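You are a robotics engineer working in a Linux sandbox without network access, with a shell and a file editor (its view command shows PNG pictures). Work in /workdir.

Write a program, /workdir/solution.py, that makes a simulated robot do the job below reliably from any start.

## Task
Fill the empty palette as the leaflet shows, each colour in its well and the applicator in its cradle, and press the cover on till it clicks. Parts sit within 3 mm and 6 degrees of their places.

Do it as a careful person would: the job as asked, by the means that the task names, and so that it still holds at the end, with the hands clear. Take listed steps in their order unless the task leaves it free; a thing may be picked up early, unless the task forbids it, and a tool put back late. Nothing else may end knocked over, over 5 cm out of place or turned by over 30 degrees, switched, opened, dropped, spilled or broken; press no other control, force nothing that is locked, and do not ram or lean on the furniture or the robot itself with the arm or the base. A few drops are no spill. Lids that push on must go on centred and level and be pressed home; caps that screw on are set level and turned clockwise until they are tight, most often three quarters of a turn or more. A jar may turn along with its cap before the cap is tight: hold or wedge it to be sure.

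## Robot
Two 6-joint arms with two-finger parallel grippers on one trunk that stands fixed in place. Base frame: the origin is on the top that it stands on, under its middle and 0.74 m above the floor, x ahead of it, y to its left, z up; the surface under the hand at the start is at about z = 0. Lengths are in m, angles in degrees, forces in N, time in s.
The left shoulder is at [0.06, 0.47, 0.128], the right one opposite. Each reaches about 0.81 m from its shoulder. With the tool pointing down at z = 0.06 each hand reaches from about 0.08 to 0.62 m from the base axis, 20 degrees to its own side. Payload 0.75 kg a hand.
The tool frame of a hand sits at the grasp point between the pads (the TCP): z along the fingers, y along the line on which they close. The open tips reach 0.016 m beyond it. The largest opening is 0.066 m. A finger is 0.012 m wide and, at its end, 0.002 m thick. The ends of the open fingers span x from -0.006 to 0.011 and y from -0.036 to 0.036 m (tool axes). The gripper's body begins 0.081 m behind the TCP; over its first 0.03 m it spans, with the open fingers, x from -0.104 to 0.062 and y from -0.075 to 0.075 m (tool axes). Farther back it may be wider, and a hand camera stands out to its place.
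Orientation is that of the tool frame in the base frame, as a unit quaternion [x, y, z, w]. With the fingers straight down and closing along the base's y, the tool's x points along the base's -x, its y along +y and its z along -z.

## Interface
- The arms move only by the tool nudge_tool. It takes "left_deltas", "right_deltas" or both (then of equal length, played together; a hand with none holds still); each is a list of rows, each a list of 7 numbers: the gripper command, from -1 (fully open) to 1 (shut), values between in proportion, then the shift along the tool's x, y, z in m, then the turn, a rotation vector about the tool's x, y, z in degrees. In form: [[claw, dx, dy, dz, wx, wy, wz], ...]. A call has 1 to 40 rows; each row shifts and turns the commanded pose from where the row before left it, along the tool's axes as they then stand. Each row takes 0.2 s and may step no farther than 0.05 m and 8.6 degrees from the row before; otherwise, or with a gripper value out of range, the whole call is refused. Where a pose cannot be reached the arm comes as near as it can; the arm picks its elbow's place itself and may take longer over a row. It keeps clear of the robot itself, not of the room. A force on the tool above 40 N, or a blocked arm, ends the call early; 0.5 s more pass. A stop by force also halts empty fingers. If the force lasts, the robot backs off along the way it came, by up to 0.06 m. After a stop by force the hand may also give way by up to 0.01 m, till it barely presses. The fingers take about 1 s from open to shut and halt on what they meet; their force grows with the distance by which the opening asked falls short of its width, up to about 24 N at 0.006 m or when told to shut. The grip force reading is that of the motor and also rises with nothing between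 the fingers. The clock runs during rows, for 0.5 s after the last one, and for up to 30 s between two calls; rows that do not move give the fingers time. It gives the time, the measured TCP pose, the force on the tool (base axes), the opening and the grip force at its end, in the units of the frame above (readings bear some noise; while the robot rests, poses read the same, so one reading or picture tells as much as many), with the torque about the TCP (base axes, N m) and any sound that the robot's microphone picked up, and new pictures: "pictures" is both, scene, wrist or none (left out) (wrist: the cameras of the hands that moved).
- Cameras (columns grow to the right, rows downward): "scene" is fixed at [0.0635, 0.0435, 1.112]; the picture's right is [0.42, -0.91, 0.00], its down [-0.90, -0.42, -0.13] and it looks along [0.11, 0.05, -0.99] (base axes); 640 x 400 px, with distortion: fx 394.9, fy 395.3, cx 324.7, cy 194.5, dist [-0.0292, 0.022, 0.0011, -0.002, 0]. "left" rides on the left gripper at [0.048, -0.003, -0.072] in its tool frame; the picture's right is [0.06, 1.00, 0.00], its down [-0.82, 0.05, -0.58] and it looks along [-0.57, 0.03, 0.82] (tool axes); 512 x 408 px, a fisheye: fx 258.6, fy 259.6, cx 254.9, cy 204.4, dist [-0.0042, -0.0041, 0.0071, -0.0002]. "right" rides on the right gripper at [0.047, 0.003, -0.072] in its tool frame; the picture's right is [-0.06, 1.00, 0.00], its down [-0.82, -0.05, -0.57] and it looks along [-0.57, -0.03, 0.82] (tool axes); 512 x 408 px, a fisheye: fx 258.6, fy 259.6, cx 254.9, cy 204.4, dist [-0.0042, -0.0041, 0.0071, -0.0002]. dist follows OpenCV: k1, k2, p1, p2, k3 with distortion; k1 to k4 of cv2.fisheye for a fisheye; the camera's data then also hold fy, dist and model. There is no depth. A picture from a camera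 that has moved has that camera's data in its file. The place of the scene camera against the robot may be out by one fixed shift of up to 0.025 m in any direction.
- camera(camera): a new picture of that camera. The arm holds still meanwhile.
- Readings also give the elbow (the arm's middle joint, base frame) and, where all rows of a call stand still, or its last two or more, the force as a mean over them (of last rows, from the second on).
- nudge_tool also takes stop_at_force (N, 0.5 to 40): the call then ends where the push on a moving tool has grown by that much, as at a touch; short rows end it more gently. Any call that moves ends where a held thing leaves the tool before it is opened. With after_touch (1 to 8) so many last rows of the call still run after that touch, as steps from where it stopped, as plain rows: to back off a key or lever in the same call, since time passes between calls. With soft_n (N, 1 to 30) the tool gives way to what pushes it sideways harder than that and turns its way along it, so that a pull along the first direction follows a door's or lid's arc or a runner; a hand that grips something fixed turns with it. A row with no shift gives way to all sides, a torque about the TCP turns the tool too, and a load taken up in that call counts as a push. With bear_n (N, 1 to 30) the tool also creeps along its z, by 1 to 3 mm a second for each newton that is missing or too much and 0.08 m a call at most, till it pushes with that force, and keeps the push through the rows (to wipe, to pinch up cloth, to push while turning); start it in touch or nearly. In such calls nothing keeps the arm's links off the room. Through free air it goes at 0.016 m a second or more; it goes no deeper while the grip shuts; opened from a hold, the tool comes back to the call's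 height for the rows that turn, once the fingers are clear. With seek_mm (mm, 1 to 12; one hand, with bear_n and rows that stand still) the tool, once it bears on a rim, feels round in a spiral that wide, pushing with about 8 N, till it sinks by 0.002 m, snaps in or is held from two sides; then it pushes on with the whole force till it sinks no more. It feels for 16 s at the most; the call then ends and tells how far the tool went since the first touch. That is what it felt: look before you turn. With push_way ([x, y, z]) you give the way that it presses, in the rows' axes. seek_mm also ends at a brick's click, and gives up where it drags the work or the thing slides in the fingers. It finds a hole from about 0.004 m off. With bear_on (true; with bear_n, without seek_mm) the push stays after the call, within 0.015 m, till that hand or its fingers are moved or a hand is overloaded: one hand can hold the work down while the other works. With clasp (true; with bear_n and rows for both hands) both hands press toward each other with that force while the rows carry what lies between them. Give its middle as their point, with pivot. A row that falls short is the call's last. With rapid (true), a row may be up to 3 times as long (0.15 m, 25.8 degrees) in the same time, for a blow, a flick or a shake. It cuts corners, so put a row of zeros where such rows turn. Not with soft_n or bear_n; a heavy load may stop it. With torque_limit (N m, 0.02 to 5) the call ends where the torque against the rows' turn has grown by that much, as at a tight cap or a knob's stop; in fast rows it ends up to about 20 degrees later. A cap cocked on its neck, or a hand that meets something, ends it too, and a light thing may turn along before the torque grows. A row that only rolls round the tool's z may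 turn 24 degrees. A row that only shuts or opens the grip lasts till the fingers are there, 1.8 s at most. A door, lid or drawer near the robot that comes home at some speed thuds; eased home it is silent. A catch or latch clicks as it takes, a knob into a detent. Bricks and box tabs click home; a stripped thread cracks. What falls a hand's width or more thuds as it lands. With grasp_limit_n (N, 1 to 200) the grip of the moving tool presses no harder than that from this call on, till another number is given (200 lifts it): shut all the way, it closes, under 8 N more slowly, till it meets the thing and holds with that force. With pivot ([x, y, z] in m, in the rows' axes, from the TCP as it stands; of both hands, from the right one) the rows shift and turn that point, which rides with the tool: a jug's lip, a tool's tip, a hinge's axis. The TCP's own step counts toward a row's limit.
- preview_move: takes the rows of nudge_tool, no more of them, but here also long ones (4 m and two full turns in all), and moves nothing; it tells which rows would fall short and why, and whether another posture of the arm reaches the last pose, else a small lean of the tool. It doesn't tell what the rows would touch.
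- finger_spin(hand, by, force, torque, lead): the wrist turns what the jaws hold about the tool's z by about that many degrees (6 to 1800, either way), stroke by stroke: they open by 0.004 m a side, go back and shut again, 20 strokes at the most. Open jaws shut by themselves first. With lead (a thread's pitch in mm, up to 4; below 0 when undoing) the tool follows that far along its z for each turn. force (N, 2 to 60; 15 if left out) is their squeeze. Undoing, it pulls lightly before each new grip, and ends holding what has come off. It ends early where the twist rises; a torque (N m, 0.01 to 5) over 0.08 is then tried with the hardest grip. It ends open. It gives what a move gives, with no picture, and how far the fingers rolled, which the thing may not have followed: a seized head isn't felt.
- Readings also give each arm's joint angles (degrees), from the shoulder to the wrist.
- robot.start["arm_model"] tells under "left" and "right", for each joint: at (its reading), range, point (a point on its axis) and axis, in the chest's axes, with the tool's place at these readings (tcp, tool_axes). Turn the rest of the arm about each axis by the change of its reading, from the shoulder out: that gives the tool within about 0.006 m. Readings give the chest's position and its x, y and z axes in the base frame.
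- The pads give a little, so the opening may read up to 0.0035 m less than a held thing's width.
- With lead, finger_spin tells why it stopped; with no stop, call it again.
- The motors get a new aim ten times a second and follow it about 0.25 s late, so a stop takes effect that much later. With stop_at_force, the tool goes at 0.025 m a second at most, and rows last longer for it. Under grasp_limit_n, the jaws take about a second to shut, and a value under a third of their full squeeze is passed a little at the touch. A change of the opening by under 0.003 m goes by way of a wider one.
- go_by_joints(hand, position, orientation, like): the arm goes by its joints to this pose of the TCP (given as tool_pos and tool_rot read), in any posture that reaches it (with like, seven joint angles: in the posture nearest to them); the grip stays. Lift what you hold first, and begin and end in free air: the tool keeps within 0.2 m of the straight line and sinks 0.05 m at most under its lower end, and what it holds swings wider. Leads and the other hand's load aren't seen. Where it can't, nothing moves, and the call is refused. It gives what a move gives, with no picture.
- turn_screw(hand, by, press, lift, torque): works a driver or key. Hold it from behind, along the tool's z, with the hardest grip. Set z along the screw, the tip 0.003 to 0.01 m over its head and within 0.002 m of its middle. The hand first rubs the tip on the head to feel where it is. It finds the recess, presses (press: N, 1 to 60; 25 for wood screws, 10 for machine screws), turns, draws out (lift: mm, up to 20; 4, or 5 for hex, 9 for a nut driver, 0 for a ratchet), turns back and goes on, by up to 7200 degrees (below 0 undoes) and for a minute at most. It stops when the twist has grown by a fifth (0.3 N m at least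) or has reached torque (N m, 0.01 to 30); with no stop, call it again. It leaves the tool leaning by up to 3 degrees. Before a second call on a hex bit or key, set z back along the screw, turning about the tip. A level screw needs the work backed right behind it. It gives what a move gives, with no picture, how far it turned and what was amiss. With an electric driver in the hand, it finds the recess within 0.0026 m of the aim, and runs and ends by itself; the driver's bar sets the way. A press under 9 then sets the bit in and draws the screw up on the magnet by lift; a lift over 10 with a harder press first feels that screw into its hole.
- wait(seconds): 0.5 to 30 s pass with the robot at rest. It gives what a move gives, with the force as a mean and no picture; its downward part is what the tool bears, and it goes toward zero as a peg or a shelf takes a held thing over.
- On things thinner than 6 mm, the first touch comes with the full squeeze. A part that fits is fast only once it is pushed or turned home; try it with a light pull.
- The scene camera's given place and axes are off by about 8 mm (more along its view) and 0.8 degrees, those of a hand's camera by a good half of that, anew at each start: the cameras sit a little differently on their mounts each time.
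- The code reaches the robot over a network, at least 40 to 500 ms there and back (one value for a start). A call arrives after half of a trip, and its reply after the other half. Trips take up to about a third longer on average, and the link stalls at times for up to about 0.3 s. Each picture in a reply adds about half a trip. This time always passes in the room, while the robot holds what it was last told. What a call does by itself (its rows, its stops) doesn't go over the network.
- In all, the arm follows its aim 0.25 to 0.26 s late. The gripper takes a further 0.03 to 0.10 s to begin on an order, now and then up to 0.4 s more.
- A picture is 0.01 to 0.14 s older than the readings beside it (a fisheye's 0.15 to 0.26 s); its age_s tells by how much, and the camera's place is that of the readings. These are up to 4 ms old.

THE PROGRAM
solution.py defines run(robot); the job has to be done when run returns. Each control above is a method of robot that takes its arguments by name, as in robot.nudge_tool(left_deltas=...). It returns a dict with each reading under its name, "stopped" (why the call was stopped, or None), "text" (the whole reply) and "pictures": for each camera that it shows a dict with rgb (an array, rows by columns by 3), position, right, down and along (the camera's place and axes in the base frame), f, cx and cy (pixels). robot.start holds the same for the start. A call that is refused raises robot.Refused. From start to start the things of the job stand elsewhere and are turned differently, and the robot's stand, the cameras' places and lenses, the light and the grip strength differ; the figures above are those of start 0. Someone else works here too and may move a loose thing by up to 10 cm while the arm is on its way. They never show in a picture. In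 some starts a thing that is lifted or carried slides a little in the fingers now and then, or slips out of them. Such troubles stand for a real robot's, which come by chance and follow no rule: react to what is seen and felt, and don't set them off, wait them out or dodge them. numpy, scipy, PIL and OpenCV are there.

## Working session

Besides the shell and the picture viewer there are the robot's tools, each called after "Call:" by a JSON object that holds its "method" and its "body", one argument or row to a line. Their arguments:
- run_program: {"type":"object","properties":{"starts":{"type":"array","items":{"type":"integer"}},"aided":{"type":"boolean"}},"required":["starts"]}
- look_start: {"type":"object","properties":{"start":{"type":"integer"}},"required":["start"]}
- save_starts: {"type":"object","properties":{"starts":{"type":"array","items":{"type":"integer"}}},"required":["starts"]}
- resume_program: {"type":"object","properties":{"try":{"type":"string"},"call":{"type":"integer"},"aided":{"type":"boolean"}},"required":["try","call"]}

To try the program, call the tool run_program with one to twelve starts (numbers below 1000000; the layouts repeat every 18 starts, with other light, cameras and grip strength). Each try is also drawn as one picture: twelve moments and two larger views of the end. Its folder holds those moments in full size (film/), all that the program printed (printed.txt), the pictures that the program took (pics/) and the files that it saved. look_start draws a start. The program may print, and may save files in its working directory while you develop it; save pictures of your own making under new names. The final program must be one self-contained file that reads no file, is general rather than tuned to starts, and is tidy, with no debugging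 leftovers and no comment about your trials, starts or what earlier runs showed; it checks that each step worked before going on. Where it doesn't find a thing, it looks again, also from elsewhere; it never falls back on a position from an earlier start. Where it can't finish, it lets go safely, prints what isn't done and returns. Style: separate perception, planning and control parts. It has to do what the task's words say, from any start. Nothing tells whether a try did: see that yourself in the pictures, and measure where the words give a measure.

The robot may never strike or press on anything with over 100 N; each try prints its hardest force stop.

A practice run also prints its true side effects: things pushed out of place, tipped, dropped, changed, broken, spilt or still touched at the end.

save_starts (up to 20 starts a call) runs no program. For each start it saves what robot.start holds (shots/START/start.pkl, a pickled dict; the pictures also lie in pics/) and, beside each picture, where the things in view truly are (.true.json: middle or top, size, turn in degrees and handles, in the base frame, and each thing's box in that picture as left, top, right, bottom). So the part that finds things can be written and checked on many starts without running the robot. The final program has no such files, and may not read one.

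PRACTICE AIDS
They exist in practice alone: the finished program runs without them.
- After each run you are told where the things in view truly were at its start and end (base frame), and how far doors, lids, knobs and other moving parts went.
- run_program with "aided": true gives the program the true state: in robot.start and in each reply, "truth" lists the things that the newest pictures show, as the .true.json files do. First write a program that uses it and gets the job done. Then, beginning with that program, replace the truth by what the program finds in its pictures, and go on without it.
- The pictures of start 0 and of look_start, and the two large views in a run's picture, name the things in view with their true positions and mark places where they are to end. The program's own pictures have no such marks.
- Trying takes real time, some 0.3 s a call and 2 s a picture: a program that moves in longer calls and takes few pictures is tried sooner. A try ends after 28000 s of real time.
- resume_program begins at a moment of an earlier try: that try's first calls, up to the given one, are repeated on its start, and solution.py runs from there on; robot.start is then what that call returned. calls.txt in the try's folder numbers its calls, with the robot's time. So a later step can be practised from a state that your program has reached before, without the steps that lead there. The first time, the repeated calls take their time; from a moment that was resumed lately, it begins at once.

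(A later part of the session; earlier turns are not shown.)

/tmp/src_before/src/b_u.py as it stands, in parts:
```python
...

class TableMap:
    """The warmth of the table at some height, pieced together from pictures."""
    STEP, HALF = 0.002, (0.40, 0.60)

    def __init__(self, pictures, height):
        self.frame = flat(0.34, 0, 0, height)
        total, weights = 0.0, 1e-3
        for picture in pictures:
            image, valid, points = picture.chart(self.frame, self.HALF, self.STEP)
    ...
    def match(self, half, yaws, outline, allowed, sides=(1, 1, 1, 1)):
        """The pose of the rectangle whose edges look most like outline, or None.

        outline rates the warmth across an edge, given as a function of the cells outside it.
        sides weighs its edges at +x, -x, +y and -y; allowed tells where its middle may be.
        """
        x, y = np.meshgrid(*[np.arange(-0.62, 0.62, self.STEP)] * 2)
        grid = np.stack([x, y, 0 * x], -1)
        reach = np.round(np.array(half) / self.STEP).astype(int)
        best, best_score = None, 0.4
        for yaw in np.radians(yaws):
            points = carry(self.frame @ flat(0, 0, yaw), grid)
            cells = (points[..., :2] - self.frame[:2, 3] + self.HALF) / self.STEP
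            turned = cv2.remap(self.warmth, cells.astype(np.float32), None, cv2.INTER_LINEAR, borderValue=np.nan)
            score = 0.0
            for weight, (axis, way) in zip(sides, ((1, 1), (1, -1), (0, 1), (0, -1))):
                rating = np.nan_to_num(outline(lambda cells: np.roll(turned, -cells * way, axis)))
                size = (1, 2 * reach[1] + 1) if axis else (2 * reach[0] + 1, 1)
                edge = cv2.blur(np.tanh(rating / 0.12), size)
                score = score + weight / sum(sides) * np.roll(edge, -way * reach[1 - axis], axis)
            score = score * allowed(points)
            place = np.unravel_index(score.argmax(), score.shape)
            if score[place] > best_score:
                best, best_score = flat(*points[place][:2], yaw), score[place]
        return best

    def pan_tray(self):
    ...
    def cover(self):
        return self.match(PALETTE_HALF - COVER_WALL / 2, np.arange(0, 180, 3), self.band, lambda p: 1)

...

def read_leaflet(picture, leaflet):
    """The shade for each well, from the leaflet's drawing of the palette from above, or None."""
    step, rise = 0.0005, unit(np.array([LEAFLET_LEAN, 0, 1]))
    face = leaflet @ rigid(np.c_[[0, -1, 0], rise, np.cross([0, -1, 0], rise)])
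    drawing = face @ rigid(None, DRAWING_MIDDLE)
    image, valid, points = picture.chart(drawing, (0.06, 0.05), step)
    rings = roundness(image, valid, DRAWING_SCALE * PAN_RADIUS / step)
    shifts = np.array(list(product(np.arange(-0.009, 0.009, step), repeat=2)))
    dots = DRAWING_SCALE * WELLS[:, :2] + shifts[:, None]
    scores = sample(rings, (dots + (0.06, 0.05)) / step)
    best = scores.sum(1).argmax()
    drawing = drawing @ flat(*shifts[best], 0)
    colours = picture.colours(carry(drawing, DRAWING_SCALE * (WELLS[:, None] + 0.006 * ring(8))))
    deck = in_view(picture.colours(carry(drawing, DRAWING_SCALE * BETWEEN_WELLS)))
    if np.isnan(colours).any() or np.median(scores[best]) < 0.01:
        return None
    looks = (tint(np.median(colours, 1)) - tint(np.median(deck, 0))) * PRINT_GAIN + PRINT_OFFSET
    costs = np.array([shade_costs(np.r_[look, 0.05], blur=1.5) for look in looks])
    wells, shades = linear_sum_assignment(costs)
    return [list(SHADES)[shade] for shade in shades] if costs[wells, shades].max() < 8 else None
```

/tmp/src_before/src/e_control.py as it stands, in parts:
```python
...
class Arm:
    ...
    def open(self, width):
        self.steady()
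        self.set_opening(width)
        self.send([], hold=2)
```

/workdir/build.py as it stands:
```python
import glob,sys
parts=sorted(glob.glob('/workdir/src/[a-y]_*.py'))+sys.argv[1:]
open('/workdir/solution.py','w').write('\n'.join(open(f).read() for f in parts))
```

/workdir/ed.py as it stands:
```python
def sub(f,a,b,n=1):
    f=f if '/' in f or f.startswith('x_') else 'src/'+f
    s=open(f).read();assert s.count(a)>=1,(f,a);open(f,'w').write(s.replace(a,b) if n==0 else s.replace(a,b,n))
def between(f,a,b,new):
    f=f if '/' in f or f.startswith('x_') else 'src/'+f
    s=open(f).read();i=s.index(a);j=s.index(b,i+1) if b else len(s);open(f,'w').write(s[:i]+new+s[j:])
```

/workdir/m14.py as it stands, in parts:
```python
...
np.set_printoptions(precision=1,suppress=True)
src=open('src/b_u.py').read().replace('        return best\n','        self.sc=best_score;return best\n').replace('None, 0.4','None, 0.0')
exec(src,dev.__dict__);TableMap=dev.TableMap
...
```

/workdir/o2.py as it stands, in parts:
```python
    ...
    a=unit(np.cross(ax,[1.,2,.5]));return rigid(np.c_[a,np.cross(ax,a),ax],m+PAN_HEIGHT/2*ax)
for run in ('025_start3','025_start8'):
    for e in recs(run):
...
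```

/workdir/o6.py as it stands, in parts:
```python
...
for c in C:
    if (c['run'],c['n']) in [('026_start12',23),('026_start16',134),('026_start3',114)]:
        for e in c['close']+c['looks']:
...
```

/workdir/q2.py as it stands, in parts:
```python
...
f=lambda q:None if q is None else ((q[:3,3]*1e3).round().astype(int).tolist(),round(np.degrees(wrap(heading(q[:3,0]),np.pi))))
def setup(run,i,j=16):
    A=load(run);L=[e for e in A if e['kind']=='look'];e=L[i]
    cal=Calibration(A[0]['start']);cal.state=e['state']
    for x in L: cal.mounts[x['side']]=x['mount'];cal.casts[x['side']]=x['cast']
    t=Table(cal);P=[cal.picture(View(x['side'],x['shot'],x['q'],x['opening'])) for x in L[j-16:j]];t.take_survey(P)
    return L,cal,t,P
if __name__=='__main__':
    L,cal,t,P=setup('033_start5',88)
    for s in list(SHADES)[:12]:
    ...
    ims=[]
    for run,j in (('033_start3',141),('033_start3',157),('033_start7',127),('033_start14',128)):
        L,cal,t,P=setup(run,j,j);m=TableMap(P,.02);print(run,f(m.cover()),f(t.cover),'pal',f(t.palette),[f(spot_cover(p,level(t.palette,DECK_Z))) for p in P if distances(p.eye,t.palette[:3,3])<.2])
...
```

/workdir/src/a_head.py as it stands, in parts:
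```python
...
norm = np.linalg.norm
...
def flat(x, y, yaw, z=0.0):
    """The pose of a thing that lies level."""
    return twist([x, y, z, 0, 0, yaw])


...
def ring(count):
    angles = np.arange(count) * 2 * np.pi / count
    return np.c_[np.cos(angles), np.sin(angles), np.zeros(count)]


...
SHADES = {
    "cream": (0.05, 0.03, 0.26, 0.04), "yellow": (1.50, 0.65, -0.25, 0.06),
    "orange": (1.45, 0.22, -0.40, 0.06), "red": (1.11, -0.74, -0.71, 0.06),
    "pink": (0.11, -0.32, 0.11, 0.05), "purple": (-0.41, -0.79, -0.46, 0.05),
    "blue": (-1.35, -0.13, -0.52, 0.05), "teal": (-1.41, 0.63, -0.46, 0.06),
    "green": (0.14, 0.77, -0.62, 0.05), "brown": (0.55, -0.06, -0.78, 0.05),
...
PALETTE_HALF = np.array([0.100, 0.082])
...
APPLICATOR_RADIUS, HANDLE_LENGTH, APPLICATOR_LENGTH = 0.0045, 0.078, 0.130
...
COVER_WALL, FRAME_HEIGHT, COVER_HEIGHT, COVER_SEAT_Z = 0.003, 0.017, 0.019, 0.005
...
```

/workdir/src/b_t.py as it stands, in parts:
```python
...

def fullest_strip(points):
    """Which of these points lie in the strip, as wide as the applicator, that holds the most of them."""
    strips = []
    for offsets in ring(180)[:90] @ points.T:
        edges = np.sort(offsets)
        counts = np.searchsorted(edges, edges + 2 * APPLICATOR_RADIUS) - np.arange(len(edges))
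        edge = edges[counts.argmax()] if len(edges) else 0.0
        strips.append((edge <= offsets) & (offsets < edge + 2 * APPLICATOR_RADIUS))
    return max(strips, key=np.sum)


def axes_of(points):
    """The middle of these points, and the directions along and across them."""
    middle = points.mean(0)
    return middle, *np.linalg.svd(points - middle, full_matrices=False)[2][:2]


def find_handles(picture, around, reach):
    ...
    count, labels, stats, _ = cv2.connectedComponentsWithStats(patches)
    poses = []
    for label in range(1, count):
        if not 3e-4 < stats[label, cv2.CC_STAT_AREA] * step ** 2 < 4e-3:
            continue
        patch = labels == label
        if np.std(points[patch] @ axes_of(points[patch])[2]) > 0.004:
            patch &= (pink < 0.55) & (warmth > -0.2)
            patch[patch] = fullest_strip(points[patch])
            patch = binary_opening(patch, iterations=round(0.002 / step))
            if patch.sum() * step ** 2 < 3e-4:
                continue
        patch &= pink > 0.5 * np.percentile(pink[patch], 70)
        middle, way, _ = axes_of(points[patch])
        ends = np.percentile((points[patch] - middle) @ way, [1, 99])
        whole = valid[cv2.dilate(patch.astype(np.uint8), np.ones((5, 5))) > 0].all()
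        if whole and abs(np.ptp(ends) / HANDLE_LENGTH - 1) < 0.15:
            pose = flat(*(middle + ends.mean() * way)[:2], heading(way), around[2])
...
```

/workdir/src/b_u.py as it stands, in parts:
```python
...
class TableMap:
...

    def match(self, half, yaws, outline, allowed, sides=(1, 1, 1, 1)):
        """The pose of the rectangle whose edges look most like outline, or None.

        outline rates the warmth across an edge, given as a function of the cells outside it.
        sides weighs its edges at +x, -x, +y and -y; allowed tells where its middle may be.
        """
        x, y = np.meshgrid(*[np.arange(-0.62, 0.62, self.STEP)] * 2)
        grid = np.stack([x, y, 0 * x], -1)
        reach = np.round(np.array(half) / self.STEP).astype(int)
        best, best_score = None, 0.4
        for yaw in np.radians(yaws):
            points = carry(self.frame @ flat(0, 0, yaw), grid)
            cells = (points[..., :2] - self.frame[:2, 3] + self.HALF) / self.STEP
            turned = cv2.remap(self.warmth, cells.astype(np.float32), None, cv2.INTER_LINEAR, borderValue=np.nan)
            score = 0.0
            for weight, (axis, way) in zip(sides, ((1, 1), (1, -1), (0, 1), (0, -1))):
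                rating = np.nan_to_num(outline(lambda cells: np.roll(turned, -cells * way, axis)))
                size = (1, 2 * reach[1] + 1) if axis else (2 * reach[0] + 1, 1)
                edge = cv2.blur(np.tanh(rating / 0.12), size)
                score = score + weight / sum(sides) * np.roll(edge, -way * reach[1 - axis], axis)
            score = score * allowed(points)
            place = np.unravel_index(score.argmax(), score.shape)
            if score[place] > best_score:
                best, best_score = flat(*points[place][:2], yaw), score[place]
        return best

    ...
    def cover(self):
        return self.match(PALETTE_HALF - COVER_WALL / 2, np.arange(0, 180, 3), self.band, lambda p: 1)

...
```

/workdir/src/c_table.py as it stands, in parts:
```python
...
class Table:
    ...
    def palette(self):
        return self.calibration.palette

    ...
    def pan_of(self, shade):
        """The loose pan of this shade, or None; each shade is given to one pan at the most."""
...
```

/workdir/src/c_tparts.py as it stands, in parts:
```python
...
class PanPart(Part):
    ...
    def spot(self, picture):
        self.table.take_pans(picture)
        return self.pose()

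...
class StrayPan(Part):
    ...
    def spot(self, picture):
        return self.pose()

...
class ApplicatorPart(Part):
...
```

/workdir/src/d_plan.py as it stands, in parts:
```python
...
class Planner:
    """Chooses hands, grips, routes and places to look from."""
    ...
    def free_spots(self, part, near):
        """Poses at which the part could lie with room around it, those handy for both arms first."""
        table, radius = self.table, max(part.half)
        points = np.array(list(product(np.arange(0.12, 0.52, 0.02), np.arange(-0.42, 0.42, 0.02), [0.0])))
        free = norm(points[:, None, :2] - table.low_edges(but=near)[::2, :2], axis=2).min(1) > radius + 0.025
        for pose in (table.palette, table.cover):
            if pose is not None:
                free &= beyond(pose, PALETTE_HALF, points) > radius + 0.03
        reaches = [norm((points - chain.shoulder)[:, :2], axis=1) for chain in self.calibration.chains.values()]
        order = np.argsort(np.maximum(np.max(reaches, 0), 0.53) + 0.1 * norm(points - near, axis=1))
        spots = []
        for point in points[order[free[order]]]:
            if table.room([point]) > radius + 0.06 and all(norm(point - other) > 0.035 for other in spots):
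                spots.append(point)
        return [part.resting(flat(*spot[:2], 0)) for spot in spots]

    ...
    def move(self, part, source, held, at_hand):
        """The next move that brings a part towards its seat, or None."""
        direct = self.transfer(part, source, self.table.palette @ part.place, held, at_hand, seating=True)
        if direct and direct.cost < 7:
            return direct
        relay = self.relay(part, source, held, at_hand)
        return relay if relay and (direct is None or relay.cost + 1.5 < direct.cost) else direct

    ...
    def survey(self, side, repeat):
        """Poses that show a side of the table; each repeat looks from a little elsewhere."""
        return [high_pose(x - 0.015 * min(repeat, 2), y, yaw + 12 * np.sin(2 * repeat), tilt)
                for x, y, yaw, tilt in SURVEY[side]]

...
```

```bash
cd /workdir; cat > q3.py <<'EOF'
from q2 import *
import dev,inspect
src=open('src/b_u.py').read();src=src[src.index('class TableMap'):src.index('def read_leaflet')].replace('None, 0.4','None, 0.0').replace('        return best\n','        return best,best_score\n').replace('class TableMap','class TM')
exec(src)
for run,j in (('033_start3',141),('033_start3',157),('033_start3',173),('033_start7',127),('033_start7',145),('033_start14',128),('033_start14',150),('032_start10',134),('031_start5',129),('031_start12',137),('031_start1',130),('033_start3',16),('033_start7',16),('033_start14',16),('031_start1',16)):
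    L,cal,t,P=setup(run,j,j);m=TM(P,.02)
    b,s=m.cover();b2,s2=m.match(PALETTE_HALF - COVER_WALL / 2, np.arange(0, 180, 3), m.band,lambda p:norm((p-b[:3,3])[...,:2],axis=-1)>.15)
    print(run,j,f(b),round(s,2),'elsewhere',f(b2),round(s2,2),'pal',f(t.palette),flush=True)
EOF
python q3.py | cut -c1-300
```

```text
033_start3 141 ([348, -106, 0], -87) 0.35 elsewhere ([342, 94, 0], -90) 0.22 pal ([357, -115, 0], -89)
033_start3 157 ([348, -106, 0], -87) 0.34 elsewhere ([186, -90, 0], -90) 0.23 pal ([358, -116, 0], -89)
033_start3 173 ([348, -106, 0], -87) 0.34 elsewhere ([186, -90, 0], -90) 0.22 pal ([358, -116, 0], -89)
033_start7 127 ([331, -69, 0], 84) 0.44 elsewhere ([452, 421, 0], 87) 0.22 pal ([349, -68, 0], -90)
033_start7 145 ([331, -69, 0], 84) 0.41 elsewhere ([450, 419, 0], 87) 0.21 pal ([349, -67, 0], -90)
033_start14 128 ([388, -70, 0], 3) 0.46 elsewhere ([196, -69, 0], -3) 0.2 pal ([366, -69, 0], -4)
033_start14 150 ([359, -96, 0], -9) 0.7 elsewhere ([278, -263, 0], 78) 0.25 pal ([367, -72, 0], -4)
032_start10 134 ([345, -70, 0], -81) 0.71 elsewhere ([444, 419, 0], 87) 0.25 pal ([344, -69, 0], -90)
031_start5 129 ([312, -286, 0], -90) 0.75 elsewhere ([136, -284, 0], 0) 0.28 pal ([222, -40, 0], -5)
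031_start12 137 ([319, -261, 0], -39) 0.91 elsewhere ([416, -4, 0], 87) 0.22 pal ([387, -50, 0], -2)
031_start1 130 ([380, -326, 0], 6) 0.4 elsewhere ([454, 421, 0], 87) 0.21 pal ([388, -49, 0], -1)
033_start3 16 ([331, -351, 0], 81) 0.69 elsewhere ([309, -544, 0], 84) 0.28 pal ([354, -114, 0], -89)
033_start7 16 ([366, -361, 0], -84) 0.66 elsewhere ([388, -182, 0], 0) 0.22 pal ([347, -69, 0], -90)
033_start14 16 ([340, -364, 0], 84) 0.77 elsewhere ([345, -559, 0], 87) 0.3 pal ([368, -71, 0], -4)
031_start1 16 ([358, -341, 0], -81) 0.75 elsewhere ([348, -538, 0], -87) 0.25 pal ([385, -50, 0], -2)
```

```bash
cd /workdir; cat > /tmp/e.py <<'EOF'
from ed import *
sub('src/b_u.py','''allowed, sides=(1, 1, 1, 1)):
        """The pose of the rectangle whose edges look most like outline, or None.
''','''allowed, sides=(1, 1, 1, 1), least=0.4):
        """The pose of the rectangle whose edges look most like outline, or None if it scores under least.
''')
sub('src/b_u.py','best, best_score = None, 0.4','best, best_score = None, least')
sub('src/b_u.py','self.band, lambda p: 1)','self.band, lambda p: 1, least=0.3)')
sub('src/d_plan.py','table, radius = self.table, max(part.half)','table, clearance = self.table, max(norm(part.half) + 0.003, min(part.half) + 0.025)')
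sub('src/d_plan.py','.min(1) > radius + 0.025','.min(1) > clearance')
sub('src/d_plan.py','points) > radius + 0.03','points) > clearance + 0.005')
sub('src/d_plan.py','> radius + 0.06 and','> clearance + 0.035 and')
between('src/b_t.py','def fullest_strip','def axes_of','''def fullest_strip(points):
    """Which of these points lie in the strip, as wide as the applicator, that holds the most of them."""
    strips = []
    for offsets in ring(180)[:90] @ points.T:
        edges = np.sort(offsets)
        edge = edges[np.argmax(np.searchsorted(edges, edges + 2 * APPLICATOR_RADIUS) - np.arange(len(edges)))]
        strips.append((edge <= offsets) & (offsets < edge + 2 * APPLICATOR_RADIUS))
    return max(strips, key=np.sum)


''')
sub('src/b_t.py','''            patch[patch] = fullest_strip(points[patch])
''','''            if patch.any():
                patch[patch] = fullest_strip(points[patch])
''')
EOF
python /tmp/e.py; cat > q3.py <<'EOF'
from q2 import *
for run in ('033_start5','033_start3','033_start14','033_start7','032_start10','031_start12','031_start15','030_start0','030_start2','030_start6','030_start9','020_start13','020_start17','019_start11','016_start4','025_start8','026_start16'):
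    L,cal,t,P=setup(run,16)
    for s in list(SHADES)[:12]:
        p=t.pan_of(s);t.pans=[q for q in t.pans if q is not p];t.contents[t.contents.index(None)]=s
    part=ApplicatorPart(t);pl=Planner(t);o=t.applicator;m=pl.move(part,o,None,'right');n=len(pl.free_spots(part,o[:3,3]))
    t.applicator=p=t.palette@flat(.069,.04,0,.0155);m2=pl.move(part,p,None,'right')
    print(run,len(t.pans),n,'ordinary',m.grip.side,round(m.cost,1),m.grip.back,m.spot is not None,'| groove',m2 and (m2.grip.side,round(m2.cost,1),m2.grip.back,m2.spot is not None and m2.spot[:3,3]),flush=True)
EOF
python q3.py | cut -c1-300; grep -n "WELLS =" src/a_head.py; awk 'length>120' src/*.py
```

```text
033_start5 3 3 ordinary right 0.9 0.0 False | groove ('right', np.float64(6.9), np.float64(0.025), array([ 0.5   , -0.42  ,  0.0045]))
033_start3 5 21 ordinary right 0.3 0.0 False | groove ('right', np.float64(7.4), np.float64(0.025), array([ 0.12  , -0.16  ,  0.0045]))
033_start14 2 22 ordinary right 0.7 0.0 False | groove ('right', np.float64(8.5), np.float64(0.03), array([ 0.16  , -0.16  ,  0.0045]))
033_start7 3 26 ordinary right 0.5 0.0 False | groove ('right', np.float64(7.4), np.float64(0.025), array([ 0.12  , -0.16  ,  0.0045]))
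032_start10 4 22 ordinary right 0.3 0.0 False | groove ('right', np.float64(7.4), np.float64(0.025), array([ 0.12  , -0.16  ,  0.0045]))
031_start12 2 32 ordinary right 2.5 0.0 False | groove ('right', np.float64(7.6), np.float64(0.025), array([ 0.2   , -0.04  ,  0.0045]))
031_start15 3 14 ordinary right 0.4 0.0 False | groove ('right', np.float64(7.5), np.float64(0.025), array([ 0.12  , -0.16  ,  0.0045]))
030_start0 2 17 ordinary right 0.2 0.0 False | groove ('right', np.float64(7.4), np.float64(0.025), array([ 0.12  , -0.16  ,  0.0045]))
030_start2 2 23 ordinary right 0.7 0.0 False | groove ('right', np.float64(8.3), np.float64(0.03), array([ 0.16  , -0.16  ,  0.0045]))
030_start6 2 25 ordinary right 0.4 0.0 False | groove ('right', np.float64(7.4), np.float64(0.025), array([ 0.12  , -0.16  ,  0.0045]))
030_start9 3 25 ordinary right 0.9 0.0 False | groove ('right', np.float64(10.7), np.float64(0.0), False)
020_start13 2 23 ordinary right 0.5 0.0 False | groove ('right', np.float64(7.4), np.float64(0.025), array([ 0.12  , -0.16  ,  0.0045]))
020_start17 3 17 ordinary right 1.8 0.0 False | groove ('right', np.float64(7.2), np.float64(0.025), array([ 0.12  , -0.26  ,  0.0045]))
019_start11 2 21 ordinary right 0.5 0.0 False | groove ('right', np.float64(7.4), np.float64(0.025), array([ 0.12  , -0.16  ,  0.0045]))
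016_start4 3 7 ordinary right 2.0 0.0 False | groove ('right', np.float64(7.4), np.float64(0.025), array([ 0.12  , -0.26  ,  0.0045]))
025_start8 3 20 ordinary right 0.8 0.0 False | groove ('right', np.float64(8.3), np.float64(0.03), array([ 0.16  , -0.2   ,  0.0045]))
026_start16 2 22 ordinary right 1.3 0.0 False | groove ('right', np.float64(7.3), np.float64(0.025), array([ 0.12  , -0.22  ,  0.0045]))
191:WELLS = LATTICE.reshape(5, 6, 3)[1:4, 1:5].reshape(12, 3)
192:BETWEEN_WELLS = (WELLS[[0, 1, 2, 4, 5, 6]] + WELLS[[5, 6, 7, 9, 10, 11]]) / 2
```

```bash
cd /workdir; python build.py; wc -l solution.py; md5sum solution.py; cp solution.py v3_solution.py; rm -rf src_v3; cp -r src src_v3; awk 'length>120' solution.py; grep -n -i -E "open\(|pickle|truth|print\(|trial|start [0-9]|debug|TODO " solution.py; python - <<'EOF'
import ast,re,collections
s=open('solution.py').read();t=ast.parse(s)
names=[n.name for n in ast.walk(t) if isinstance(n,(ast.FunctionDef,ast.ClassDef))]+[x.id for n in t.body if isinstance(n,ast.Assign) for tg in n.targets for x in ast.walk(tg) if isinstance(x,ast.Name)]+[a.asname or a.name for n in t.body if isinstance(n,(ast.Import,ast.ImportFrom)) for a in n.names]
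print('used once:',[n for n in set(names) if len(re.findall(r'\b'+n+r'\b',s))<2])
exec(compile(s,'solution','exec'),{'__name__':'__main__'});print('imports ok')
EOF
```

```text
2496 solution.py
b827bf32af5da428f3969059f493ad56  solution.py
2084:    def open(self, width):
2121:        self.todo = ["the pans", "the applicator", "the cover"]
2128:        self.todo = [part.name for part in parts]
2142:                print(f"Setback: {setback}")
2422:        arm.open(part.openings[1])
2475:            arm.open(max(load.part.openings[1], arm.opening + 0.006))
2492:        print(f"Giving up ({trouble}). Not done: {', '.join(job.todo)}.")
2496:        print(f"The hand could not be withdrawn ({trouble}).")
used once: ['run']
imports ok
```

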